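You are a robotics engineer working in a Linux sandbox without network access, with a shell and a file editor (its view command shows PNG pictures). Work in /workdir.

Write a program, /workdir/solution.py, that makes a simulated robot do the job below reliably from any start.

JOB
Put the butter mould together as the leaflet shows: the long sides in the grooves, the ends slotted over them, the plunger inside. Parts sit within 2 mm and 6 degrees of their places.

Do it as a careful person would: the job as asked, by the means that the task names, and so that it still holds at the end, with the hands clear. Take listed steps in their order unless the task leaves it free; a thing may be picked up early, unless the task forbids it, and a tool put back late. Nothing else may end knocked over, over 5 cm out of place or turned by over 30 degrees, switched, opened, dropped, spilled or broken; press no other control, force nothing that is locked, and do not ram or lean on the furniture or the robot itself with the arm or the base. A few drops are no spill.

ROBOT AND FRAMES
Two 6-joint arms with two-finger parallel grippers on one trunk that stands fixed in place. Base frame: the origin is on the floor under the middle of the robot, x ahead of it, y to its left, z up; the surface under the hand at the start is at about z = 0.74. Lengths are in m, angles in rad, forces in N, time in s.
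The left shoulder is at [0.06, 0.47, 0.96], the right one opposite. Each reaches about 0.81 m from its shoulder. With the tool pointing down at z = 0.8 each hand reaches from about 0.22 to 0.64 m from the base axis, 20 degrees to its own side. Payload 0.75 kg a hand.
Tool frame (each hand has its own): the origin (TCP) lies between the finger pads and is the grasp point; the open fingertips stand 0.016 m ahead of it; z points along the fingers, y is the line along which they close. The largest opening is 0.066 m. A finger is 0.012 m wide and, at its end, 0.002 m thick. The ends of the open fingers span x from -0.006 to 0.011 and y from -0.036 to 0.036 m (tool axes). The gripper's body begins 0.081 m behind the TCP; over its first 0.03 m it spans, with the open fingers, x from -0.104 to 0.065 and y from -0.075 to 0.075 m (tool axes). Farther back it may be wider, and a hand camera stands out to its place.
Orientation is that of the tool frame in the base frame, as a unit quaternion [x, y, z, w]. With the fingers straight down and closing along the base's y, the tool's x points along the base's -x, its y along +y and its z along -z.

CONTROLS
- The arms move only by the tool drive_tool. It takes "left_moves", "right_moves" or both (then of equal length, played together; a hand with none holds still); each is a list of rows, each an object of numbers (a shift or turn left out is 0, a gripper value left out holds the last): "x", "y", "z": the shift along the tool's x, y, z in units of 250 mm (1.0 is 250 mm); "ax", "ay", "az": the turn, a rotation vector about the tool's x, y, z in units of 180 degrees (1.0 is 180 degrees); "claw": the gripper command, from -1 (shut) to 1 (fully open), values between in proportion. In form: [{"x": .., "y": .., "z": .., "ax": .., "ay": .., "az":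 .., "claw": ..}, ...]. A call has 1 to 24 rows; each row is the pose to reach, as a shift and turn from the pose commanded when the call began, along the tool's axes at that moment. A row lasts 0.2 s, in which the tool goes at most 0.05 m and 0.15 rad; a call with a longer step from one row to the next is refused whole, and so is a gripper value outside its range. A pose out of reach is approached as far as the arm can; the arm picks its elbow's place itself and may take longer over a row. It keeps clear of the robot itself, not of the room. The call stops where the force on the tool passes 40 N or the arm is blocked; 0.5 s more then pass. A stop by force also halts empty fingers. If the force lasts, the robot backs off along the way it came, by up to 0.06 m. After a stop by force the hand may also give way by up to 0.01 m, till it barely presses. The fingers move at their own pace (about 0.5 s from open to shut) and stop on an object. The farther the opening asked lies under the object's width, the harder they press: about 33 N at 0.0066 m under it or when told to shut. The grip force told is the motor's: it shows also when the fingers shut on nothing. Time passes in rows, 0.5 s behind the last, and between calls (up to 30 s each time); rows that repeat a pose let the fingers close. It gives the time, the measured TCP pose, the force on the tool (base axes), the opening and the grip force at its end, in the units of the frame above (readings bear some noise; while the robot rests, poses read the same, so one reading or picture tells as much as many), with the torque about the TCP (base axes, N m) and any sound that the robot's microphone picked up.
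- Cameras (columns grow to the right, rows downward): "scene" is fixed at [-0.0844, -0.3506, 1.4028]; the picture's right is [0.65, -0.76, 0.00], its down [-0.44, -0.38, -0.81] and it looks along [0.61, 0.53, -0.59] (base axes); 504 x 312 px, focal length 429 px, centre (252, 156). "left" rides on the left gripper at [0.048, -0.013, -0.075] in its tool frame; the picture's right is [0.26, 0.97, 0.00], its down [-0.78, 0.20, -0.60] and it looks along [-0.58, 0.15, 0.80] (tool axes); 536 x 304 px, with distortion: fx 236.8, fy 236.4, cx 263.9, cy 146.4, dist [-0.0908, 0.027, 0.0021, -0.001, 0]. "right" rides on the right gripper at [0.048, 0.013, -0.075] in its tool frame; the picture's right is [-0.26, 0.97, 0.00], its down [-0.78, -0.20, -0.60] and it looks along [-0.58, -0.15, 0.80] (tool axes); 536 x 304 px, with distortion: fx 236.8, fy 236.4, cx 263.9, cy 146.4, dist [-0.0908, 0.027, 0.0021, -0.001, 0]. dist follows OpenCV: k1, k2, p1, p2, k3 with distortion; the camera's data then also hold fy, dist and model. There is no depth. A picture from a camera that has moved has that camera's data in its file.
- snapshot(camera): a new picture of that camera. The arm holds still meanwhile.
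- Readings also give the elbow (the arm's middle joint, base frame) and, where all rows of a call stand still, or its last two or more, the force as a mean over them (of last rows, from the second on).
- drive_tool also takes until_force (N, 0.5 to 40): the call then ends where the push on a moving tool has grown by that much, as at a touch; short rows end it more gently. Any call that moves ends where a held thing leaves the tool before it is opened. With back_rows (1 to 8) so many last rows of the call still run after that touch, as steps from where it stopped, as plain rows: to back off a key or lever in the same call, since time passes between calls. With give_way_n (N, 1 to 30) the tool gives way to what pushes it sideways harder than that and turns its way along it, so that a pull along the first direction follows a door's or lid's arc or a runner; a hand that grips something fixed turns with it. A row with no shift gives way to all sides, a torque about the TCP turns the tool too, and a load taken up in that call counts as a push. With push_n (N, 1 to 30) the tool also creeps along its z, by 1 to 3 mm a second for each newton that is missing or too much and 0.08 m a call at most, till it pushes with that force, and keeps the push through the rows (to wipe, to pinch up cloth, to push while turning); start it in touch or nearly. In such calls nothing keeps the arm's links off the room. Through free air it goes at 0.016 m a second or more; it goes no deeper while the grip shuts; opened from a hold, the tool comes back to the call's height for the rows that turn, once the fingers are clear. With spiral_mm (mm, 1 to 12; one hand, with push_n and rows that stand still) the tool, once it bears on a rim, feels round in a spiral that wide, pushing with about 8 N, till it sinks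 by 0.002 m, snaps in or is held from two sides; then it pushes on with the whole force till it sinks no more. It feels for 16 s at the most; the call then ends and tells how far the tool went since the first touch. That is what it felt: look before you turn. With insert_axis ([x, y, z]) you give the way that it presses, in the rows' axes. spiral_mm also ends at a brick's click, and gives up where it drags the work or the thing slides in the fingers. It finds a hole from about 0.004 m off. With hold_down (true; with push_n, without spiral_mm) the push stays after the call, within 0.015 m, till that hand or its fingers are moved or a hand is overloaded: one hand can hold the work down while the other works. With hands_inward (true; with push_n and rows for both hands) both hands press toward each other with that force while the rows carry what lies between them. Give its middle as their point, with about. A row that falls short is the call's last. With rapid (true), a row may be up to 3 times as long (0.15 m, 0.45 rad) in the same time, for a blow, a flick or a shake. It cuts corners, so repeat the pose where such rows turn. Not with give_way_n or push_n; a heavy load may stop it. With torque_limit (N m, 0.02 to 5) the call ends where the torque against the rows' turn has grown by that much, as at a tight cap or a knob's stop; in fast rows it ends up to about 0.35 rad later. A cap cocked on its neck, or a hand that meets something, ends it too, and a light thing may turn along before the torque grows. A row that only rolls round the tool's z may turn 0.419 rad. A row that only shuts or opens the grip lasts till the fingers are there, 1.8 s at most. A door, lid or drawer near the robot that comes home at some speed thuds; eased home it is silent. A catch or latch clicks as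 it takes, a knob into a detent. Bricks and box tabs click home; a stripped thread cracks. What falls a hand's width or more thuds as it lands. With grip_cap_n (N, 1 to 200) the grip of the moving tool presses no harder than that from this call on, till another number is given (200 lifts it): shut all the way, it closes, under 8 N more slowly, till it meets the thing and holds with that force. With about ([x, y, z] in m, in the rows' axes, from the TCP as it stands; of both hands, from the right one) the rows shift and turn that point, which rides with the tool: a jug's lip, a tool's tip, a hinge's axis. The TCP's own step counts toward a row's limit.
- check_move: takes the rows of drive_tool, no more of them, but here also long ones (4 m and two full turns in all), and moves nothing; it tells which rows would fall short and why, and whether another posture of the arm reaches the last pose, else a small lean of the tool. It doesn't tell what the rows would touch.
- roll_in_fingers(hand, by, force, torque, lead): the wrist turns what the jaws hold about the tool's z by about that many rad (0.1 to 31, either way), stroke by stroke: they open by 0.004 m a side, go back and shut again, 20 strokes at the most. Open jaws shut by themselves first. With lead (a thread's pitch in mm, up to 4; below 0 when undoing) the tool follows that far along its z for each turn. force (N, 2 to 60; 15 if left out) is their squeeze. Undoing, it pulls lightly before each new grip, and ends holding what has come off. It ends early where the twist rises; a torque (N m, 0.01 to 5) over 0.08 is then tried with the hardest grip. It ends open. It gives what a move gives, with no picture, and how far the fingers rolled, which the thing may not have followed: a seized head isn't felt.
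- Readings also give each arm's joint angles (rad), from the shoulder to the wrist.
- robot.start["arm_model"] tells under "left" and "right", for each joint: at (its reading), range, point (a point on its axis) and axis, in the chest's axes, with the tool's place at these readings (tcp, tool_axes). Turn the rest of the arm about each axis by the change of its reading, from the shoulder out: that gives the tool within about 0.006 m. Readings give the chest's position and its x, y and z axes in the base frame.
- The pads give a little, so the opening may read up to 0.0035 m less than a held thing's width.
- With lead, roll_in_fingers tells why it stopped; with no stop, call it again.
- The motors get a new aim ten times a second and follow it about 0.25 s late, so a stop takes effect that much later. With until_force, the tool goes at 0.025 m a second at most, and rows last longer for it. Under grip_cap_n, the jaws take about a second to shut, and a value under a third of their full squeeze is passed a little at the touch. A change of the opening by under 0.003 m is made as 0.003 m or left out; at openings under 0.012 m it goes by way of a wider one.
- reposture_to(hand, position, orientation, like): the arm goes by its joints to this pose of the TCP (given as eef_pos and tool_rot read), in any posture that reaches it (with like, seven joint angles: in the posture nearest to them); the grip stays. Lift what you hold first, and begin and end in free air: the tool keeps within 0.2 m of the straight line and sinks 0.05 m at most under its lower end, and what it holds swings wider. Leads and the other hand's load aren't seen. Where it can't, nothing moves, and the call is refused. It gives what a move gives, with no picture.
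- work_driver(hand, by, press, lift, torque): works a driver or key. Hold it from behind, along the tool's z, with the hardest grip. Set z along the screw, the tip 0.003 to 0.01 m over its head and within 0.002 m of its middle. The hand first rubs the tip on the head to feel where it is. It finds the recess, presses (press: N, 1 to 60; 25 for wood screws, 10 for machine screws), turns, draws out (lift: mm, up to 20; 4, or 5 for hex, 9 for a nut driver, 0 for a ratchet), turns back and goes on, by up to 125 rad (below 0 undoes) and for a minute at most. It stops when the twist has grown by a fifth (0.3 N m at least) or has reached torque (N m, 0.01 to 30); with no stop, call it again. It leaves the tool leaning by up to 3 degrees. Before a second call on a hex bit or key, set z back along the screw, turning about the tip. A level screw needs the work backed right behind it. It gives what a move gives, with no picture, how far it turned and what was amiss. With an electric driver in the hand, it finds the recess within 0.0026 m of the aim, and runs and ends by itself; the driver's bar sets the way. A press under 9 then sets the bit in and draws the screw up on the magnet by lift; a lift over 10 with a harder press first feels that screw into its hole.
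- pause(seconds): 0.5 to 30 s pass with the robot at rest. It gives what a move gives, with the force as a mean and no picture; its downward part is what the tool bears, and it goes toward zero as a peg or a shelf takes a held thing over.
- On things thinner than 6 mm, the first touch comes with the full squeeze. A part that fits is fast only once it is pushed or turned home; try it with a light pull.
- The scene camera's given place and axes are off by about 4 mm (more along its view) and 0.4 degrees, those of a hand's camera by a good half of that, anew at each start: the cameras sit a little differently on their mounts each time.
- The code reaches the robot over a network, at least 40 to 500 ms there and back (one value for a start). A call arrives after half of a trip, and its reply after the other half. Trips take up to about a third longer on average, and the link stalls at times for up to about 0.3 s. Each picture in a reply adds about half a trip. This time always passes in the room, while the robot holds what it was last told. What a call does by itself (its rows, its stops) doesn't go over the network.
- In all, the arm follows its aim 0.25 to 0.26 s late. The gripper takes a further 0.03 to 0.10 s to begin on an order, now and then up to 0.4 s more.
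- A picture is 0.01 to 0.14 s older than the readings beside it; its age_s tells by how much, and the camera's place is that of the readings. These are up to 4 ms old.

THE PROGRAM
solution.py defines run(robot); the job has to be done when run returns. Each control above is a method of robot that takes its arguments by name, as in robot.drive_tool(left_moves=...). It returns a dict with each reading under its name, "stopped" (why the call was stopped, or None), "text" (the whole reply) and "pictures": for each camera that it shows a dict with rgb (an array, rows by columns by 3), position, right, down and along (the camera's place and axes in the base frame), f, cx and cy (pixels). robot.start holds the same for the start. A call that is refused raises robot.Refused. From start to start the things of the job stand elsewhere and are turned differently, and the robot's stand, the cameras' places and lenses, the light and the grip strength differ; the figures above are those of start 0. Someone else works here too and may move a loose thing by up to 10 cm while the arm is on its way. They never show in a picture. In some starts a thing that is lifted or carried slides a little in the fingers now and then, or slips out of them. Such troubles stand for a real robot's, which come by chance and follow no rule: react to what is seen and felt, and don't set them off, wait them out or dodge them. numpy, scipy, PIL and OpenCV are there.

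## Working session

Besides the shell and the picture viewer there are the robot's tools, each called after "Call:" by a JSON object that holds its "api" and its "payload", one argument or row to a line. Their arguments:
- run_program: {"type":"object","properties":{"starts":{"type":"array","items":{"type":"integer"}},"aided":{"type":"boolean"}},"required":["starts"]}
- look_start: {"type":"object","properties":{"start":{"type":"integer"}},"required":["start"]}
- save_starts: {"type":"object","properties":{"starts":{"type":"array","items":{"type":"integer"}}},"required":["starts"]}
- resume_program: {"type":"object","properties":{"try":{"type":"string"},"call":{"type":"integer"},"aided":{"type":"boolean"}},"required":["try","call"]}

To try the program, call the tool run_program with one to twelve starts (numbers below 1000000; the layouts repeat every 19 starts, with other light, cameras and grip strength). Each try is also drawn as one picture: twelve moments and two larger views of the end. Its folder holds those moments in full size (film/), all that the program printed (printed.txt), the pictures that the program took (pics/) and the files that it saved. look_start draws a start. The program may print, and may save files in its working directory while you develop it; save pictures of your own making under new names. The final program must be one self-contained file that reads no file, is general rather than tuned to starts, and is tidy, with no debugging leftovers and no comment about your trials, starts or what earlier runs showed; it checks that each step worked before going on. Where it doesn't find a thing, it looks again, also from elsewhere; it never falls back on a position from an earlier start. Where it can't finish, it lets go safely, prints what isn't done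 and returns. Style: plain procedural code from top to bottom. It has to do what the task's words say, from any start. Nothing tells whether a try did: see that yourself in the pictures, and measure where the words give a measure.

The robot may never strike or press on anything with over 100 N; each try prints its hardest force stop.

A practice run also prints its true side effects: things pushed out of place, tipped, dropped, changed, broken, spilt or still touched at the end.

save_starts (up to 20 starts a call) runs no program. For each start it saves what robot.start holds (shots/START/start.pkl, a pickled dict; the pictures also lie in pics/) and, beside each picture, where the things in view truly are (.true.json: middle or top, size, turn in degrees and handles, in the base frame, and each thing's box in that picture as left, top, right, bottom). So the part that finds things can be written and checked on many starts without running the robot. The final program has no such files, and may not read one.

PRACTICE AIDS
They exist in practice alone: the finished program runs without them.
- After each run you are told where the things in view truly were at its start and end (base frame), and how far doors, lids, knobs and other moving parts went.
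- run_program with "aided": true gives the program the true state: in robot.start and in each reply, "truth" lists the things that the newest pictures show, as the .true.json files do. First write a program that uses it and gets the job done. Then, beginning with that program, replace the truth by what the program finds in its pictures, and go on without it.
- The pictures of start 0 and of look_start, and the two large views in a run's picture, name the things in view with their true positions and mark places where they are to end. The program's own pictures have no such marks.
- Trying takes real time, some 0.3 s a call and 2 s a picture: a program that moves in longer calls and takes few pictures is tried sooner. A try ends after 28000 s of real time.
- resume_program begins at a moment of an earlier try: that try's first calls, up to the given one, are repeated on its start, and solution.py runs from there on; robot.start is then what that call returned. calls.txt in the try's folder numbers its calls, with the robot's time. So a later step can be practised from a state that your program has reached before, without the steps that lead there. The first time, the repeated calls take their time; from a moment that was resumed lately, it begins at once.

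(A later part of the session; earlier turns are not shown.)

```bash
cd /workdir; cat src/p4.py
```

```text
# ---------------------------------------------------------------- choosing a grip

GRIPS = {"long": shift(20 * MM, 0, LONG_HEIGHT - 18 * MM), "end": shift(z=END_HEIGHT - 18 * MM),
         "plunger": shift(z=71 * MM)}
# What the fingers span when they take a part from its top, and from its side.
WIDTHS = {"long": (THICK, LONG_HEIGHT), "end": (THICK, END_HEIGHT), "plunger": (KNOB, STEM)}
# Where the base or a draining block is held to draw it: middle, width and gripping height of the strip between a
# groove and the outer side, or of the long side that stands in that groove.
HANDLES = {"base": (53.1 * MM, 28.8 * MM, 33 * MM), "block": (41.8 * MM, 16.5 * MM, 29 * MM),
           "long": (GROOVE_Y, THICK, 57 * MM)}


def list_grips(kind):
    """The ways to take a part, the best first, as (cost, the tool's pose in the part's frame). The tool leans
    where the arm's reach calls for it. Grips from the side are for a part that has fallen."""
    if kind == "plunger":
        spins = [turn("z", angle * DEG) for angle in range(0, 360, 15)]
        tops = [(0.16 * (abs(spin[0, 0]) > 0.01), spin @ GRIPS[kind]) for spin in spins]
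        sides = [spin @ shift(0, -3 * MM, 36 * MM) @ turn("x", -np.pi / 2) @ ACROSS for spin in spins]
    else:
        spins, (usual, _, height) = (np.eye(4), HALF_TURN), GRIPS[kind][:3, 3]
        tops = [(0.7 * (x != usual) + abs(x - usual), spin @ shift(x, 0, height))
                for spin, x in product(spins, MM * np.array([0, 20, -20, 38, -38]))]
        sides = [spin @ shift(x, 2 * MM, WIDTHS[kind][1] / 2) @ turn("x", -np.pi / 2)
                 for spin, x in product(spins, MM * np.array([17, -17, 43, -43]))]
    grips = []
    for lean in np.arange(0, 37, 3) * DEG:
        tool = POINT_DOWN @ turn("y", -lean)
        grips += [(cost + lean, top @ tool) for cost, top in tops]
        grips += [(2 + lean + 10 * norm(tips[:2, 3]), tips @ spin @ tool @ shift(z=-FINGERTIP))
                  for tips, spin in product(sides, (np.eye(4), HALF_TURN))]
    return sorted(grips, key=lambda item: item[0])


ALL_GRIPS = {kind: list_grips(kind) for kind in GRIPS}


def from_side(grip):
    return grip[2, 2] > -0.68


def width_at(kind, grip):
    return WIDTHS[kind][int(from_side(grip))]


def opening_for(kind, grip):
    return min(width_at(kind, grip) + 23 * MM, WIDEST)


def toward_shoulder(arm, tool):
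    """The cosine of the angle, seen from above, between the tool's x axis and the way to the shoulder."""
    way = (SHOULDER[arm["hand"]] - tool[:3, 3])[:2]
    return tool[:2, 0] @ way / norm(way)


def plan_part_grip(arm, kind, pose, bodies=()):
    """The best (cost, grip) with which the arm gets at the part without touching the bodies; or (inf, None)."""
    for cost, grip in ALL_GRIPS[kind]:
        tool = pose @ grip
        steep, turned = -tool[2, 2], toward_shoulder(arm, tool)
        if (steep > np.cos(50 * DEG) and turned >= 0 and reaches(arm, tool, 30 * MM) and strain(arm, tool) < 1
                and not collides(hand_points(tool, opening_for(kind, grip)), bodies)):
            return cost, grip
    return np.inf, None


def plan_grip(arm, pose, grip, most=36 * DEG):
    """The tool's pose at a grip on an upright thing, leaning as little as the arm's reach allows; or None."""
    for lean in np.arange(0, most + DEG, 3 * DEG):
        tool = inv(pose) @ facing(arm, pose) @ grip @ POINT_DOWN @ turn("y", -lean)
        if reaches(arm, pose @ tool, 30 * MM):
            return tool
    return None


def best_hand(cell, name):
    """The arm that gets at the part best, and its grip, which is None if there is no way. A part that comes up
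    on its side has to change hands, and is wanted in the left."""
    kind, pose, bodies = cell["things"][name]["kind"], pose_of(cell, name), bodies_around(cell, name)
    left, right = (plan_part_grip(arm, kind, pose, bodies) for arm in cell["arms"].values())
    if right[1] is None:
        return cell["arms"]["left"] if left[1] is not None else nearest_arm(cell, pose[:3, 3]), left[1]
    if right[0] + (-0.2 if from_side(right[1]) else 0.28) < left[0]:
        return cell["arms"]["right"], right[1]
    return cell["arms"]["left"], left[1]


def grip_on(cell, arm, name):
    """The tool's pose in the frame of the part that it holds."""
    return inv(true_mount(arm) @ cell["things"][name]["pose"])


# ---------------------------------------------------------------- handling the things

def close_in(cell, arm, name, grip, opening, sideways=1.5 * MM):
    """Brings the open hand to the grip on a thing, measuring the thing again on the way."""
    planned = pose_of(cell, name)
    travel(arm, planned @ grip @ shift(z=-65 * MM), opening)
    for attempt in range(12):
        if not sight(cell, arm, take_view(cell, arm), name) or apart(pose_of(cell, name), planned)[0] > 12 * MM:
            raise RuntimeError(f"the {name} has moved")
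        target = pose_of(cell, name) @ grip
        off = to_vector(inv(target) @ true_tool(arm)) / (1 + 0.1 * attempt)
        if norm(off[:3]) < 2 * MM and abs(off[1]) < sideways and norm(off[3:]) < 1.2 * DEG:
            return
        settle(arm, target, -60 * MM * target[:3, 2])
    raise RuntimeError(f"the hand didn't get to its place at the {name}")


def shut_on(arm, name, width):
    set_fingers(arm, 0)
    if abs(arm["opening"] - width) > 4.5 * MM:
        raise RuntimeError(f"the fingers missed the {name}")


def let_go(arm, opening):
    relax(arm)
    set_fingers(arm, opening)
    move(arm, true_tool(arm, "goal") @ shift(z=-55 * MM), step=10 * MM)


def holds(arm):
    return arm["opening"] > 5 * MM


def view_with(cell, arm, name):
    """A view from the hand that should be holding the part."""
    if not holds(arm):
        raise RuntimeError(f"the {name} isn't in the fingers")
    return take_view(cell, arm)


def check_hold(cell, arm, view, name, fresh=False):
    """Measures the part in the fingers if the grip is fresh or the part has slid. Tells whether it was seen."""
    spread = spread_of([0.3 * MM] * 3, 0.3 * DEG, 0.2 * DEG, 0.3 * DEG)
    if fresh:
        spread += spread_of([MM] * 3, 0, DEG, 0) + spread_of(0, 0, 0, 0.7 * DEG, 0, 4 * DEG) * (name == "plunger")
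    for others in ([(0, 0)], [(-8, 0), (8, 0), (0, -6), (0, 6)]):
        slides = [shift(x * MM, 0, z * MM) @ turn("y", pitch * DEG) for x, pitch in others for z in range(-4, 21, 4)]
        fit = measure_part(cell, arm, view, name, spread, slides, grip_on(cell, arm, name))
        if fit["even"] > 0.6:
            if fresh or fit["slid"]:
                cell["things"][name]["pose"] = fit["pose"]
            return True
    return False


def grasp(cell, arm, name, grip, pose):
    """Shuts the fingers on the part at that pose. They centre it, and square up a board."""
    off = to_vector(inv(true_tool(arm)) @ pose @ grip)
    off[[1] if name == "plunger" else [1, 3, 5]] = 0
    shut_on(arm, name, width_at(cell["things"][name]["kind"], grip))
    put_on(cell, name, arm["hand"], true_tool(arm) @ from_vector(off) @ inv(grip))
    cell["things"][name].update(tries=0, pinches=0)


def lift(cell, arm, name):
    """Lifts the part that has just been grasped, and measures how it sits in the fingers."""
    move(arm, shift(z=40 * MM) @ true_tool(arm, "goal"), step=8 * MM)
    seen, grip = check_hold(cell, arm, view_with(cell, arm, name), name, fresh=True), grip_on(cell, arm, name)
    if seen and name != "plunger" and not from_side(grip):
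        centre_fingers(arm, carry(cell["things"][name]["pose"], grip[:3, 3] * [1, 0, 1]))


def pick_up(cell, arm, name, grip):
    """Takes the part with the tool at this pose in its frame. At a part on its side the fingertips feel their
    way down to what it lies on."""
    thing = cell["things"][name]
    target = (thing["pose"] if thing["on"] else np.eye(4)) @ grip
    if from_side(grip):
        close_in(cell, arm, thing["on"] or name, target @ shift(z=-7 * MM), opening_for(thing["kind"], grip), 0.8 * MM)
        move(arm, true_tool(arm, "goal") @ shift(z=17 * MM), step=2 * MM)
        relax(arm)
    else:
        close_in(cell, arm, thing["on"] or name, target, opening_for(thing["kind"], grip))
    grasp(cell, arm, name, grip, pose_of(cell, name))
    lift(cell, arm, name)


def drag(cell, arm, name, fits, farthest, widest_turn):
    """Takes hold of the base or a draining block and draws it, as little as will do, to where fits(pose)."""
    pose, kind = pose_of(cell, name), cell["things"][name]["kind"]
    side = np.sign(pose[:2, 1] @ (SHOULDER[arm["hand"]] - pose[:3, 3])[:2])
    if kind == "base" and any(side * cell["things"][part]["pose"][1, 3] > 0.02 for part in things_on(cell, name)):
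        kind = "long"
    middle, width, height = HANDLES[kind]
    handle = shift(y=middle * side)
    grips = (plan_grip(arm, pose @ handle, shift(along, 0, height), most)
             for along, most in ((0, 0), (20 * MM, 0), (30 * MM, 36 * DEG)))
    grip = next((handle @ grip for grip in grips if grip is not None), None)
    x, y, _ = SHOULDER[arm["hand"]] - pose[:3, 3]
    room = min(clearance(cell, name, pose) - 2 * MM, 25 * MM)
    moves = product(np.arange(0, farthest + MM, 10 * MM), np.arange(-60, 61, 20) * DEG,
                    np.arange(-widest_turn, widest_turn + DEG, 5 * DEG))
    for far, way, twist in sorted(moves, key=lambda move: move[0] + 0.002 * abs(move[1]) + 0.1 * abs(move[2])):
        step = far * np.array([np.cos(np.arctan2(y, x) + way), np.sin(np.arctan2(y, x) + way)])
        path = [shift(*step * share) @ pose @ turn("z", twist * share) for share in (0.25, 0.5, 0.75, 1)]
        if grip is not None and fits(path[-1]) and min(clearance(cell, name, spot) for spot in path) > room:
            break
    else:
        raise RuntimeError(f"the {name} can't be brought within reach")
    opening = width + (23 * MM if kind == "long" else 7 * MM)
    close_in(cell, arm, name, grip, opening)
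    move(arm, true_tool(arm, "goal") @ shift(z=3 * MM), step=MM)
    shut_on(arm, name, width)
    held = inv(true_tool(arm)) @ pose_of(cell, name)
    move(arm, path[-1] @ inv(pose) @ true_tool(arm, "goal"), step=8 * MM)
    pose = true_tool(arm) @ held
    cell["things"][name]["pose"] = on_table(*pose[:2, 3], yaw_of(pose))
    loosen(cell, arm, name, 5 * MM, 2 * DEG)
    let_go(arm, opening)


def pull_clear(cell, arm, name):
    """Sets the shut fingertips on a fallen part that can't be gripped, and draws it toward open table."""
    shape, pose = shape_of(cell, name), pose_of(cell, name)
    middle = carry(pose, middle_of(shape))
    top = 1 - cast(np.array([[0, 0, 1.0]]), [(shape, inv(shift(*middle[:2], 1) @ POINT_DOWN) @ pose)])[0][0]
    crowd = np.vstack([carry(body, other["points"]) for other, body in bodies_around(cell, name)])

    def unease(step):
        far = norm(middle + step - SHOULDER[arm["hand"]])
        return (np.exp(-norm((crowd - middle - step)[:, :2], axis=1) / 0.04).mean() + 10 * max(far - 0.5, 0) ** 2
                + 10 * max(0.33 - middle[0] - step[0], 0) ** 2)

    step = min((turn("z", way * DEG)[:3, 0] * 60 * MM for way in range(0, 360, 20)), key=unease)
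    x, y, _ = SHOULDER[arm["hand"]] - middle
    spot = shift(*middle[:2], max(top, middle[2])) @ turn("z", np.arctan2(y, x))
    grip = plan_grip(arm, spot, np.eye(4), 45 * DEG)
    if grip is None:
        raise RuntimeError(f"the {name} is out of reach")
    tool = spot @ grip @ shift(z=-FINGERTIP)
    travel(arm, shift(z=25 * MM) @ tool, 0)
    move(arm, shift(z=-7 * MM) @ tool, shift(z=-10 * MM) @ shift(*step) @ tool, step=5 * MM)
    move(arm, shift(z=50 * MM) @ true_tool(arm, "goal"))
    forget(cell, name)


def free_spot(cell, arm, name, rest):
    """The roomiest spot where the arm can set its part down, resting like this, for the left hand to take."""
    grip, again = grip_on(cell, arm, name), GRIPS[cell["things"][name]["kind"]] @ POINT_DOWN
    spots = []
    for x, y, swing in product(np.arange(0.30, 0.47, 0.02), np.arange(-0.1, 0.7, 0.025), (0, 0.6, -0.6)):
        heading = np.arctan2(SHOULDER[arm["hand"]][1] - y, SHOULDER[arm["hand"]][0] - x)
        spot = on_table(x, y, heading + swing - yaw_of(rest @ grip))
        if reaches(arm, spot @ rest @ grip, 0.06) and reaches(cell["arms"]["left"], spot @ again, 0.1):
            effort = 0.01 * abs(swing) + 0.02 * norm((spot - true_tool(arm))[:2, 3]) + 0.3 * max(0.36 - x, 0)
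            spots.append((min(clearance(cell, name, spot @ rest), 0.07) - effort, spot @ rest))
    if not spots:
        raise RuntimeError(f"there is no spot to put the {name} on")
    return max(spots, key=lambda item: item[0])[1]


def put_down(cell, arm, name):
    """Stands the held part on the table, or lays it there if it is held from its side, and lets go of it."""
    kind, grip = cell["things"][name]["kind"], grip_on(cell, arm, name)
    rest = resting(SHAPES[kind], POINT_DOWN @ inv(grip)) if from_side(grip) else np.eye(4)
    spot = free_spot(cell, arm, name, rest)
    park(other_arm(cell, arm))
    travel(arm, shift(z=40 * MM) @ spot @ grip)
    check_hold(cell, arm, view_with(cell, arm, name), name)
    settle(arm, shift(z=5 * MM) @ spot @ grip_on(cell, arm, name))
    move(arm, shift(z=-10 * MM) @ true_tool(arm, "goal"), step=2 * MM)
    pose = pose_of(cell, name)
    put_on(cell, name, None, pose if from_side(grip) else on_table(*pose[:2, 3], yaw_of(pose)), from_side(grip))
    let_go(arm, min(width_at(kind, grip) + 30 * MM, WIDEST))


def free_hands(cell):
    for arm in cell["arms"].values():
        for name in things_on(cell, arm["hand"]):
            put_down(cell, arm, name)


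def plan_meeting(giver, taker, kind, held):
    """The part's pose and the taker's grip for a change of hands, with the two tools in a V between the arms."""
    busy = cKDTree(hand_points(held, width_at(kind, held)))
    plans = []
    for cost, grip in ALL_GRIPS[kind]:
        gap = busy.query(hand_points(grip, opening_for(kind, grip)))[0].min() if grip[2, 2] < -0.999 else 0
        for x, y, swing, tilt in product((0.34, 0.4), (-0.05, 0, 0.05), (-0.6, -0.3, 0, 0.3, 0.6), (-0.2, 0, 0.2)):
            if gap > 3 * MM:
                frame = turn("z", swing - np.sign(SHOULDER[giver["hand"]][1]) * np.pi / 2) @ turn("y", tilt)
                ways = np.array([held[:3, 2] - grip[:3, 2], -held[:3, 2] - grip[:3, 2]])
                pose = from_vector(np.r_[0, 0, 0, Rotation.align_vectors(frame[:3, [0, 2]].T, ways)[0].as_rotvec()])
                pose = shift(x, y, 0.9) @ pose @ shift(*-grip[:3, 3])
                worst = max(strain(giver, pose @ held), strain(taker, pose @ grip),
                            strain(taker, pose @ grip @ shift(z=-0.14)))
                plans.append((max(worst, 0.8) + 0.1 * (worst + cost) - 20 * min(gap, 12 * MM), worst, pose, grip))
    plans = [plan for plan in plans if plan[1] < 1]
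    return min(plans, key=lambda plan: plan[0])[2:] if plans else None


def hand_over(cell, giver, name):
    """Passes a part that is held from its side to the other hand, which takes it by its top."""
    taker, thing = other_arm(cell, giver), cell["things"][name]
    plan = plan_meeting(giver, taker, thing["kind"], grip_on(cell, giver, name))
    if plan is None:
        return put_down(cell, giver, name)
    pose, grip = plan
    opening, held = opening_for(thing["kind"], grip), thing["pose"]
    look_at(cell, taker, "base")
    park(taker)
    travel(giver, pose @ grip_on(cell, giver, name))
    put_on(cell, name, None, pose_of(cell, name), astray=True)
    try:
        travel(taker, thing["pose"] @ grip @ shift(z=-0.14), opening)
        if not sight(cell, taker, take_view(cell, taker), name):
            raise RuntimeError(f"the {name} wasn't seen in the other hand")
        close_in(cell, taker, name, grip, opening)
    finally:
        pose = thing["pose"]
        thing.update(on=giver["hand"], pose=held, astray=False)
    grasp(cell, taker, name, grip, pose)
    let_go(giver, WIDEST)
    move(giver, true_tool(giver, "goal") @ shift(z=-60 * MM))
    park(giver)
    lift(cell, taker, name)


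def find_on_block(cell, arm, view, name):
    """Notes how far a board has slid along its slot. One that leans in there counts as fallen."""
    thing = cell["things"][name]
    slides = [shift(x * MM) @ turn("x", roll * DEG) for x in range(-18, 19, 6) for roll in (0, -10, 10)]
    fit = measure_part(cell, arm, view, name, spread_of(MM, MM, 0.5 * MM, DEG, 0.3 * DEG, 0.5 * DEG), slides)
    pose = true_camera(arm) @ fit["pose"]
    if fit["even"] > 0.75 and pose[2, 2] < np.cos(5 * DEG):
        put_on(cell, name, None, pose, astray=True)
    elif fit["slid"]:
        thing["pose"] = thing["pose"] @ shift((inv(pose_of(cell, name)) @ pose)[0, 3])


def take(cell, name):
    """Picks the part up with the hand that gets at it best; if none does, draws it or its block to a better spot."""
    thing = cell["things"][name]
    thing["tries"] += 1
    if thing["tries"] % 4 == 0:
        forget(cell, name)
    kind, holder = thing["kind"], thing["on"] or name
    free_hands(cell)
    locate(cell, holder)
    arm = best_hand(cell, name)[0]
    view = look_at(cell, arm, holder)
    if thing["on"] == kind + " rack":
        find_on_block(cell, arm, view, name)
    if thing["astray"]:
        for other in things_on(cell, None):
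            if other != name and norm((pose_of(cell, other) - thing["pose"])[:2, 3]) < 0.17:
                sight(cell, arm, view, other)
    grip = plan_part_grip(arm, kind, pose_of(cell, name), bodies_around(cell, name))[1]
    say("GRIP", name, arm["hand"], None if grip is None else fmt(grip), "at", fmt(pose_of(cell, name)))
    if grip is not None:
        pick_up(cell, arm, name, grip)
    elif thing["on"] == kind + " rack":
        drag(cell, arm, holder, lambda spot: plan_part_grip(arm, kind, spot @ thing["pose"])[0] < 31 * DEG,
             40 * MM, 20 * DEG)
    elif best_hand(cell, name)[1] is None:
        pull_clear(cell, arm, name)


def sits_well(cell, name):
    """Whether the left hand holds the part at the usual spot, deep enough, and nearly straight down."""
    thing = cell["things"][name]
    if thing["on"] != "left":
        return False
    grip, usual = grip_on(cell, cell["arms"]["left"], name), GRIPS[thing["kind"]]
    return (grip[2, 2] < -np.cos(25 * DEG) and grip[2, 3] < usual[2, 3] + 15 * MM
            and abs(grip[0, 3] * np.sign(grip[0, 0]) - usual[0, 3]) < 12 * MM)


def fetch(cell, name):
    """Gets the part into the left hand, by way of the other hand and the table if the first grip won't do."""
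    for _ in range(10):
        arm = cell["arms"].get(cell["things"][name]["on"])
        if sits_well(cell, name):
            return
        if arm is None:
            take(cell, name)
        elif from_side(grip_on(cell, arm, name)):
            hand_over(cell, arm, name)
        else:
            put_down(cell, arm, name)
    raise RuntimeError(f"the {name} didn't come into the left hand")
```

```bash
cd /workdir; cat src/p3.py
```

```text
# ---------------------------------------------------------------- the arms

SHOULDER = {"left": np.array([0.06, 0.47, 0.96]), "right": np.array([0.06, -0.47, 0.96])}
UPPER_ARM, FOREARM, HAND = 0.30594, 0.3, 0.2
REACH, WIDEST = 0.59, 66 * MM
TRAVEL_Z = 0.92

# What an arm's readings are off by: each joint's fixed offset, each joint's play (which changes with the posture),
# and the camera's mount. The last six belong to the thing that the arm is measuring itself against.
OFFSET, PLAY, MOUNT, ANCHOR = (slice(i, i + 6) for i in (0, 6, 12, 18))
PLAY_SPREAD = np.array([4, 4, 4, 5, 5, 5]) * 0.001


def tool_at(hand, joints):
    return (shift(*SHOULDER[hand]) @ turn("z", joints[0]) @ turn("y", joints[1]) @ shift(z=UPPER_ARM)
            @ turn("y", joints[2]) @ shift(z=FOREARM) @ turn("z", joints[3]) @ turn("y", joints[4])
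            @ turn("z", joints[5]) @ shift(z=HAND))


def wrist_of(hand, tool):
    return tool[:3, 3] - HAND * tool[:3, 2] - SHOULDER[hand]


def joints_for(hand, tool, reach=0.605):
    """The joint angles for a tool pose; one that is too far out is drawn in level."""
    x, y, z = wrist_of(hand, tool)
    out = min(np.hypot(x, y), np.sqrt(reach ** 2 - z ** 2))
    elbow = np.arccos((out ** 2 + z ** 2 - UPPER_ARM ** 2 - FOREARM ** 2) / (2 * UPPER_ARM * FOREARM))
    shoulder = np.arctan2(out, z) - np.arctan2(FOREARM * np.sin(elbow), UPPER_ARM + FOREARM * np.cos(elbow))
    waist = np.arctan2(y, x)
    rest = inv(turn("z", waist) @ turn("y", shoulder + elbow)) @ tool
    return np.r_[waist, shoulder, elbow, Rotation.from_matrix(rest[:3, :3]).as_euler("ZYZ")]


def read_tool(reply, hand):
    tool = shift(*reply[hand + "_eef_pos"])
    tool[:3, :3] = Rotation.from_quat(reply[hand + "_tool_rot"]).as_matrix()
    return tool


def home_of(robot, hand):
    """A pose up and back on the hand's own side, out of the scene camera's way."""
    shoulder = SHOULDER[hand]
    camera_outside = robot.start["pictures"]["scene"]["position"][1] / shoulder[1] > 1
    swing = -80 * DEG * np.sign(shoulder[1]) * camera_outside
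    return shift(*shoulder) @ turn("z", swing) @ shift(0.27, 0, 0.04) @ HALF_TURN @ POINT_DOWN


def make_arm(robot, hand):
    picture, tool = robot.start["pictures"][hand], read_tool(robot.start, hand)
    joints, opening = joints_for(hand, tool), robot.start[hand + "_grip_width"]
    mount, errors = inv(tool) @ camera_pose(picture), np.zeros(24)
    errors[MOUNT][:2] = find_camera_offset(make_view(picture), mount, opening)
    spread = spread_of([2.5 * DEG] * 6, PLAY_SPREAD, [0.8 * MM, 0.8 * MM, 2 * MM], [0.25 * DEG] * 3, [1] * 6)
    return {"robot": robot, "hand": hand, "mount": mount, "opening": opening, "joints": joints, "goal": joints,
            "aim": joints, "side": np.zeros(6), "trim": np.zeros(6), "miss": np.zeros(6),
            "errors": errors, "spread": spread, "anchor": None, "seen_at": joints, "home": home_of(robot, hand)}


def play_kept(arm, joints):
    """How much of the play in the last picture is still there at these joint angles."""
    return np.exp(-norm(joints - arm["seen_at"]) / 0.6)


def reading_error(arm, joints):
    return arm["errors"][OFFSET] + play_kept(arm, joints) * arm["errors"][PLAY]


def true_tool(arm, which="joints"):
    """Where the tool truly is or, for "goal", where it was last sent."""
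    return tool_at(arm["hand"], arm[which] + reading_error(arm, arm[which]))


def true_mount(arm):
    return arm["mount"] @ from_vector(arm["errors"][MOUNT])


def true_camera(arm):
    return true_tool(arm) @ true_mount(arm)


def goal_for(arm, tool):
    """What the joints have to read for the tool to truly be at this pose."""
    joints = joints_for(arm["hand"], tool, REACH + 3 * MM)
    return joints - reading_error(arm, joints - reading_error(arm, joints))


def trailing(arm, joints):
    """By how much the command has to lead the joints: gravity's sag, and friction against the last motion."""
    out = norm(wrist_of(arm["hand"], tool_at(arm["hand"], joints))[:2])
    sag = np.array([0, -43 * out, -9, 0, 0, 0])
    friction = np.array([4, 25 * out, 7, 2.5, 2.5, 4.5])
    return 0.001 * (sag + friction * arm["side"]) + arm["trim"]


def take_readings(arm, reply):
    arm["joints"] = joints_for(arm["hand"], read_tool(reply, arm["hand"]))
    arm["opening"] = reply[arm["hand"] + "_grip_width"]
    if reply["stopped"]:
        arm["goal"] = arm["aim"] = arm["joints"]
        raise RuntimeError(f"the {arm['hand']} arm was stopped: {reply['stopped']}")


def drive(arm, goals, opening=None):
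    """Leads the joints through the goals, one row each, or more where the step is long."""
    hand, aims = arm["hand"], [arm["aim"]]
    for goal in goals:
        arm["side"] = np.where(abs(goal - arm["goal"]) > 0.0002, np.sign(goal - arm["goal"]), arm["side"])
        arm["goal"] = goal
        last, aim = aims[-1], goal + trailing(arm, goal)
        distance, angle = apart(tool_at(hand, last), tool_at(hand, aim))
        count = int(max(distance / 0.035, angle / 0.11, abs(aim - last).max() / 0.12)) + 1
        aims += list(np.linspace(last, aim, count + 1)[1:])
    grip = {} if opening is None else {"claw": float(2 * opening / WIDEST - 1)}
    for first in range(1, len(aims), 24):
        origin = inv(tool_at(hand, arm["aim"]))
        steps = [to_vector(origin @ tool_at(hand, aim)) / np.repeat([0.25, np.pi], 3) for aim in aims[first:][:24]]
        rows = [dict(zip(("x", "y", "z", "ax", "ay", "az"), step.tolist()), **grip) for step in steps]
        reply = arm["robot"].drive_tool(**{hand + "_moves": rows})
        arm["aim"] = aims[first + len(rows) - 1]
        take_readings(arm, reply)


def straight(arm, start, end, step):
    """Goals along the straight line between two tool poses."""
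    vector = to_vector(inv(start) @ end)
    count = int(max(norm(vector[:3]), 0.1 * norm(vector[3:])) / step) + 1
    return [goal_for(arm, start @ from_vector(vector * i / count)) for i in range(1, count + 1)]


def move(arm, *tools, step=15 * MM):
    """Takes the tool through these poses on straight lines."""
    poses = (true_tool(arm, "goal"),) + tools
    drive(arm, [goal for start, end in zip(poses, tools) for goal in straight(arm, start, end, step)])


def raised(tool, height):
    return shift(z=max(height - tool[2, 3], 0)) @ tool


def travel(arm, tool, opening=None):
    """Up, across over everything on the table, and down to the pose."""
    start, over = true_tool(arm, "goal"), raised(tool, TRAVEL_Z)
    up = straight(arm, start, raised(start, TRAVEL_Z), 25 * MM)
    drive(arm, up + [goal_for(arm, over)] + straight(arm, over, tool, 25 * MM), opening)


def settle(arm, tool, back=(0, 0, 25 * MM)):
    """Comes to the pose from so far back with every joint moving, always the same way, so that friction acts
    the same."""
    goal = goal_for(arm, tool)
    run_up = goal_for(arm, shift(*back) @ tool) - goal + np.array([20, 9, -20, 25, 15, 30]) * 0.001
    arm["trim"] = np.clip(arm["trim"] + 0.35 * arm["miss"], -0.03, 0.03)
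    drive(arm, [goal + run_up * share for share in (1, 1, 1, 0.8, 0.6, 0.45, 0.3, 0.2, 0.1, 0, 0, 0, 0)])
    arm["miss"] = goal - arm["joints"]


def set_fingers(arm, opening):
    """Opens or shuts the fingers with the arm's command left as it is."""
    rows = [{"claw": float(2 * opening / WIDEST - 1)}] * 3
    take_readings(arm, arm["robot"].drive_tool(**{arm["hand"] + "_moves": rows}))


def relax(arm, lift=0.0):
    """Takes the load off a hand that presses on something, without moving it more than by the lift."""
    arm["goal"], arm["side"] = arm["joints"], np.zeros(6)
    drive(arm, [goal_for(arm, shift(z=lift) @ true_tool(arm)) if lift else arm["joints"]])


def renew_aim(arm):
    """Sends the arm, in free air, to where it is already aimed, so that its command is known exactly again."""
    tool = tool_at(arm["hand"], arm["aim"])
    take_readings(arm, arm["robot"].reposture_to(hand=arm["hand"], position=tool[:3, 3].tolist(),
                                                 orientation=Rotation.from_matrix(tool[:3, :3]).as_quat().tolist()))
    arm["trim"] = arm["miss"] = np.zeros(6)


def park(arm):
    if apart(true_tool(arm), arm["home"])[0] > 0.04:
        travel(arm, arm["home"])
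        renew_aim(arm)


# ---------------------------------------------------------------- what is where

def make_things():
    """Each thing's pose is given in the frame of what it is on: the table (None), another thing or a camera.
    A part that is "astray" has fallen or is in the other hand, and may be at any height and tilt."""
    things = {name: {"kind": kind, "on": None, "pose": None} for name, kind in
              (("base", "base"), ("long rack", "block"), ("end rack", "block"), ("plunger", "plunger"))}
    for kind, (number, side) in product(("long", "end"), ((1, 1), (2, -1))):
        things[f"{kind} {number}"] = {"kind": kind, "on": kind + " rack", "pose": shift(0, side * RACK_Y, RACK_FLOOR)}
    return {name: dict(thing, astray=False, last_seen=None, tries=0, pinches=0) for name, thing in things.items()}


def pose_of(cell, name):
    thing = cell["things"][name]
    if thing["on"] in cell["arms"]:
        return true_camera(cell["arms"][thing["on"]]) @ thing["pose"]
    return thing["pose"] if thing["on"] is None else pose_of(cell, thing["on"]) @ thing["pose"]


def things_on(cell, holder):
    return [name for name, thing in cell["things"].items() if thing["on"] == holder and thing["pose"] is not None]


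def put_on(cell, name, holder, pose, astray=False):
    """Notes that the thing is at this pose now, on that holder."""
    if holder in cell["arms"]:
        pose = inv(true_camera(cell["arms"][holder])) @ pose
    elif holder:
        pose = inv(pose_of(cell, holder)) @ pose
    cell["things"][name].update(on=holder, pose=pose, astray=astray)
    drop_anchor(cell["arms"].values(), name)


def drop_anchor(arms, name):
    for arm in arms:
        if arm["anchor"] == name:
            arm["anchor"] = None


def forget(cell, name):
    """Notes that the thing has to be looked for."""
    thing = cell["things"][name]
    if cell["things"].get(thing["on"], thing)["pose"] is not None:
        thing["last_seen"] = pose_of(cell, name)
    thing.update(on=None, pose=None)


def lose(cell, name):
    """Gives up on a thing that doesn't show as expected: first on what stood on it, the next time on itself."""
    for part in things_on(cell, name) or [name]:
        forget(cell, part)
    raise RuntimeError(f"the {name} isn't as it was")


def shape_of(cell, name, without=None):
    """The thing's shape together with what stands on it."""
    kind = cell["things"][name]["kind"]
    load = [cell["things"][other] for other in things_on(cell, name) if other != without]
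    if kind == "base":
        filled = [np.sign(thing["pose"][1, 3]) for thing in load if thing["kind"] == "long"]
        own = base_shape([side * GROOVE_Y for side in (1, -1) if side not in filled])
    else:
        own = SHAPES[kind]
    return join((own, np.eye(4)), *[(SHAPES[thing["kind"]], thing["pose"]) for thing in load])


def bodies_around(cell, name, frame=np.eye(4)):
    """All else that is known, as (shape, pose in that frame)."""
    names = [other for holder in (None, "left", "right") for other in things_on(cell, holder) if other != name]
    return [(shape_of(cell, other, name), inv(frame) @ pose_of(cell, other)) for other in names]


def clearance(cell, name, pose):
    """How far the thing would be, at this pose, from all else that is known."""
    own = cKDTree(carry(pose, shape_of(cell, name)["points"][::5])[:, :2])
    return min((own.query(carry(body, shape["points"][::5])[:, :2])[0].min()
                for shape, body in bodies_around(cell, name)), default=1.0)


def other_arm(cell, arm):
    return cell["arms"]["right" if arm["hand"] == "left" else "left"]


# ---------------------------------------------------------------- looking

def take_view(cell, arm):
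    picture = arm["robot"].snapshot(camera=arm["hand"])["pictures"][arm["hand"]]
    arm["joints"] = joints_for(arm["hand"], camera_pose(picture) @ inv(arm["mount"]))
    kept = np.ones(24)
    kept[PLAY] = play_kept(arm, arm["joints"])
    arm["errors"] *= kept
    arm["spread"] *= np.outer(kept, kept)
    arm["spread"][PLAY, PLAY] += spread_of(PLAY_SPREAD) * (1.1 - kept[PLAY] ** 2)
    arm["seen_at"] = arm["joints"]
    view, other = make_view(picture), other_arm(cell, arm)
    hide_fingers(view, inv(true_mount(arm)), arm["opening"])
    if apart(true_tool(arm), true_tool(other))[0] < 0.18:
        hide_fingers(view, inv(true_camera(arm)) @ true_tool(other), other["opening"], 20)
    return view


def loosen(cell, arm, name, distance, angle):
    """Lets the arm's next measurements find the thing about that far from where it was."""
    if arm["anchor"] != name:
        arm["spread"][ANCHOR], arm["spread"][:, ANCHOR], arm["anchor"] = 0, 0, name
        arm["spread"][ANCHOR, ANCHOR] = spread_of(0, 0, 0.2 * MM, 0.05 * DEG, 0.05 * DEG, 0)
    free = cell["things"][name]["astray"]
    arm["spread"][ANCHOR, ANCHOR] += spread_of(distance, distance, free * distance, [free * angle] * 2, angle)


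def expected_sight(arm, errors, pose):
    """The thing's pose in the camera's frame, given the arm's errors, and how it changes with each of them."""
    def sight(errors):
        tool = tool_at(arm["hand"], arm["joints"] + errors[OFFSET] + errors[PLAY])
        return inv(tool @ arm["mount"] @ from_vector(errors[MOUNT])) @ pose @ from_vector(errors[ANCHOR])

    seen = sight(errors)
    return seen, np.array([to_vector(inv(seen) @ sight(errors + nudge)) for nudge in 1e-6 * np.eye(24)]).T / 1e-6


def calibrate(arm, thing, fit):
    """A Kalman update of the arm's errors and of the thing's pose from where the picture shows the thing."""
    errors = arm["errors"]
    for _ in range(3):
        seen, slope = expected_sight(arm, errors, thing["pose"])
        spread = slope @ arm["spread"] @ slope.T
        gain = arm["spread"] @ slope.T @ inv(spread)
        errors = arm["errors"] + gain @ (to_vector(inv(seen) @ fit["pose"]) + slope @ (errors - arm["errors"]))
    rest = np.eye(24) - gain @ slope
    arm["spread"] = rest @ arm["spread"] @ rest.T + gain @ fit["spread"] @ gain.T
    pose = thing["pose"] @ from_vector(errors[ANCHOR])
    thing["pose"] = pose if thing["astray"] else pose @ shift(z=TABLE_Z - pose[2, 3])
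    arm["errors"] = np.r_[errors[:ANCHOR.start], np.zeros(6)]


def centre_fingers(arm, point):
    """A Kalman update of the camera's mount from a point, in the camera's frame, midway between the fingers."""
    def aside(errors):
        return carry(arm["mount"] @ from_vector(errors[MOUNT]), point)[1]

    slope = np.array([aside(arm["errors"] + nudge) - aside(arm["errors"]) for nudge in 1e-6 * np.eye(24)]) / 1e-6
    gain = arm["spread"] @ slope / (slope @ arm["spread"] @ slope + (0.2 * MM) ** 2)
    gain[ANCHOR] = 0
    arm["errors"] = arm["errors"] - gain * aside(arm["errors"])
    rest = np.eye(24) - np.outer(gain, slope)
    arm["spread"] = rest @ arm["spread"] @ rest.T + np.outer(gain, gain) * (0.2 * MM) ** 2


def fit_thing(cell, arm, view, name, start=None):
    guess, slope = expected_sight(arm, arm["errors"], cell["things"][name]["pose"])
    spread = slope @ arm["spread"] @ slope.T
    fit = fit_edges(view, shape_of(cell, name), guess, spread, bodies_around(cell, name, true_camera(arm)),
                    start=start)
    off = to_vector(inv(guess) @ fit["pose"])
    fit["surprise"] = np.sqrt(off @ inv(spread) @ off)
    fit["merit"] = fit["match"] * (fit["support"] > 20 and fit["surprise"] < 5)
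    return fit


def sight(cell, arm, view, name):
    """Measures a thing on the table in this view, also if it has been moved. Tells whether it was found."""
    thing, camera, shape = cell["things"][name], true_camera(arm), shape_of(cell, name)
    drop_anchor([other_arm(cell, arm)], name)
    if arm["anchor"] != name:
        loosen(cell, arm, name, 8 * MM, (4 if thing["astray"] else 2) * DEG)
    before, spread, others = thing["pose"], arm["spread"].copy(), bodies_around(cell, name, camera)
    fit = fit_thing(cell, arm, view, name)
    if fit["merit"] < 0.87:
        near = search_near(view, camera, colour_evidence(view, others), shape, before, np.arange(-12, 13, 4) * DEG, 50)
        fit = max(fit, fit_thing(cell, arm, view, name, inv(camera) @ near[1]), key=lambda fit: fit["merit"])
    if fit["merit"] < 0.8:
        loosen(cell, arm, name, *((20 * MM, 15 * DEG) if thing["astray"] else (0.2, 1.0)))
        rest = shift(*-carry(before, middle_of(shape))[:2], -TABLE_Z) @ before
        for _, pose in [near] + search_table(view, camera, shape, others, rest)[:2]:
            thing["pose"] = pose if pose[:3, 0] @ before[:3, 0] > 0 else pose @ HALF_TURN
            elsewhere = fit_thing(cell, arm, view, name)
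            if elsewhere["merit"] > max(0.75, fit["merit"] + 0.1):
                fit = elsewhere
                break
        else:
            thing["pose"], arm["spread"] = before, spread
    if fit["merit"] > 0.55:
        calibrate(arm, thing, fit)
    return fit["merit"] > 0.55


def measure_part(cell, arm, view, name, spread, slides, pivot=np.eye(4)):
    """Fits one part by itself, in the camera's frame: where it should be or, if that is clearly better, after one
    of the slides. The spread and the slides are given in the pivot's frame."""
    camera, shape = true_camera(arm), SHAPES[cell["things"][name]["kind"]]
    expected, others = inv(camera) @ pose_of(cell, name), bodies_around(cell, name, camera)
    axes = np.kron(np.eye(2), pivot[:3, :3])
    axes[:3, 3:] = np.cross(pivot[:3, 3], pivot[:3, :3].T).T
    stay = fit_edges(view, shape, expected, axes @ spread @ axes.T, others, (5, 4, 3, 2.5))
    if stay["even"] < 0.87:
        loose = axes @ (spread + spread_of(1.5 * MM, 0, 4 * MM, 0.5 * DEG, 3 * DEG, 0.3 * DEG)) @ axes.T
        best = max((fit_edges(view, shape, expected @ pivot @ slide @ inv(pivot), loose, others) for slide in slides),
                   key=lambda fit: fit["even"])
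        if best["even"] > max(stay["even"] + 0.15, 0.75) and best["support"] > stay["support"]:
            return dict(best, slid=True)
    return dict(stay, slid=False)


def search_upright(cell, view, camera, name, least_match=0.75):
    """Looks in this view for a thing that stands anywhere on the table. Tells whether it was found."""
    shape, others, last = shape_of(cell, name), bodies_around(cell, name, camera), cell["things"][name]["last_seen"]
    for score, pose in search_table(view, camera, shape, others)[:2]:
        reach = max(3, 4 * MM * view["focal"] / norm(pose[:3, 3] - camera[:3, 3]))
        fit = fit_edges(view, shape, inv(camera) @ pose, spread_of(0.01, 0.01, 0.003, 0.02, 0.02, 0.1), others,
                        (reach, reach, 3, 2.5, 2))
        if score > 0.35 and fit["match"] > least_match:
            pose, known = camera @ fit["pose"], 0 if last is None else yaw_of(last)
            put_on(cell, name, None, on_table(*pose[:2, 3], known + wrap(yaw_of(pose) - known, np.pi)))
            return True
    return False


def ways_to_lie(kind):
    """How a fallen part may have come to rest: (roll, pitch, height of its foot)."""
    if kind == "plunger":
        ways = [(0, 0, 0), (102, 0, 0), (0, 118, 0), (25, 0, 0), (0, 20, 0), (75, 0, 0), (0, 0, 22), (102, 0, 22),
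                (0, 0, 72), (20, 0, 55), (0, 15, 55)]
    else:
        ways = [(90, 0, 0), (90, 0, 22), (90, 0, 72), (90, 15, 0), (90, -15, 0), (0, 0, 8), (0, 15, 8), (30, 0, 0),
                (60, 0, 0), (120, 0, 0), (150, 0, 0)]
    return [resting(SHAPES[kind], turn("y", pitch * DEG) @ turn("x", roll * DEG), height * MM)
            for roll, pitch, height in ways]


def search_astray(cell, view, camera, name):
    """Looks in this view for a part that may lie anywhere and anyhow. Tells whether it was found."""
    kind = cell["things"][name]["kind"]
    shape, others = SHAPES[kind], bodies_around(cell, name, camera)
    starts = [item for rest in ways_to_lie(kind) for item in search_table(view, camera, shape, others, rest)[:2]]
    starts = [pose for score, pose in starts if score > 0.3] + [cell["things"][name]["last_seen"]]
    overturn = shift(*middle_of(shape)) @ turn("x", np.pi) @ shift(*-middle_of(shape))
    evidence, found = colour_evidence(view, others), []
    for start, flip in product(starts, [np.eye(4)] if kind == "plunger" else [np.eye(4), overturn]):
        if start is None:
            continue
        fit = {"pose": inv(camera) @ start @ flip}
        for reaches in ((10, 10, 7, 5), (5, 4, 3, 2.5)):
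            fit = fit_edges(view, shape, fit["pose"], spread_of([10 * MM] * 3, [10 * DEG] * 3), others, reaches)
        pose = camera @ fit["pose"]
        foot = lowest(shape, pose) - TABLE_Z
        rests = abs(foot) < 10 * MM or (0 < foot < 0.09 and clearance(cell, name, pose) < 30 * MM)
        if rests and fit["even"] > 0.65 and fit["support"] > 20:
            found.append((fit["even"] + fit["match"] + slide_shape(view, evidence, shape, fit["pose"], 1)[0], pose))
    if found:
        put_on(cell, name, None, max(found, key=lambda item: item[0])[1], astray=True)
    return bool(found)


def survey(cell, names):
    """Looks for these things with the scene camera."""
    for arm in cell["arms"].values():
        park(arm)
    picture = cell["robot"].snapshot(camera="scene")["pictures"]["scene"]
    view = make_view(picture)
    for name in names:
        search_upright(cell, view, camera_pose(picture), name, 0.55)


def facing(arm, pose):
    """The pose, or the same turned by half, whichever has its x axis toward the arm's shoulder."""
    return pose if pose[:2, 0] @ (SHOULDER[arm["hand"]] - pose[:3, 3])[:2] > 0 else pose @ HALF_TURN


def reaches(arm, tool, rise=0.0):
    return norm(wrist_of(arm["hand"], shift(z=rise) @ tool)) < REACH


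def strain(arm, tool):
    """How near the pose takes the arm to the end of its reach or of a wrist joint's range: 1 at the very end."""
    roll, bend, spin = joints_for(arm["hand"], tool)[3:]
    out = norm(wrist_of(arm["hand"], tool))
    return max(abs(out - 0.39) / (REACH - 0.39), abs(roll) / 2.8, abs(bend - 1.2) / 0.9, abs(spin) / 2.8)


def viewpoint(arm, point, heading, distance):
    """A tool pose that shows the point clear of the fingers, from the heading's side as far as the arm allows."""
    x, y, _ = SHOULDER[arm["hand"]] - point
    for share in (1, 0.75, 0.5, 0.25, 0):
        for lean in np.arange(0, 46 - 30 * share, 5) * DEG:
            tool = turn("z", np.arctan2(y, x) + share * wrap(heading - np.arctan2(y, x))) @ POINT_DOWN
            tool = tool @ turn("y", -lean)
            tool[:3, 3] = point - carry(tool @ arm["mount"], distance * np.array([0, -0.18, 0.984]))
            if reaches(arm, tool):
                return tool
    return tool


def view_from_above(cell, arm, point, distance, swing=0.0):
    """Takes a picture of the point, from the shoulder's side or so far round from there."""
    x, y, _ = SHOULDER[arm["hand"]] - point
    laden = bool(things_on(cell, arm["hand"]))
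    park(other_arm(cell, arm))
    travel(arm, viewpoint(arm, point, np.arctan2(y, x) + swing, max(distance, 0.31 * laden)), None if laden else WIDEST)
    return take_view(cell, arm)


def nearest_arm(cell, point):
    return cell["arms"]["left" if point[1] > 0 else "right"]


def locate(cell, name):
    """If the thing's place isn't known, looks for it where it was last and then all over the table."""
    thing = cell["things"][name]
    search = search_upright if thing["kind"] in ("base", "block") else search_astray
    stops = [(x, y, 0.36, 0) for x, y in ((0.5, 0.15), (0.52, 0.55), (0.55, -0.15), (0.34, 0.3), (0.34, -0.05),
                                          (0.6, 0.35), (0.34, 0.62))]
    if thing["last_seen"] is not None:
        stops = [(*thing["last_seen"][:2, 3], 0.28, swing) for swing in (0, 0.9, -0.9)] + stops
    for x, y, distance, swing in stops:
        if thing["pose"] is None:
            arm = nearest_arm(cell, (x, y))
            view = view_from_above(cell, arm, np.array([x, y, TABLE_Z]), distance, swing)
            search(cell, view, true_camera(arm), name)
    if thing["pose"] is None:
        raise RuntimeError(f"the {name} wasn't found")


def look_at(cell, arm, name):
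    """Measures a thing with the hand's camera and gives the view. Looks again, also from elsewhere, if need be."""
    for swing, distance in ((0, 0.24), (0.7, 0.3), (-0.7, 0.3), (0, 0.24)):
        expected = carry(pose_of(cell, name), middle_of(shape_of(cell, name)))
        view = view_from_above(cell, arm, expected, distance, swing)
        found = sight(cell, arm, view, name)
        if found and norm(carry(pose_of(cell, name), middle_of(shape_of(cell, name))) - expected) < 20 * MM:
            return view
    return lose(cell, name)
```

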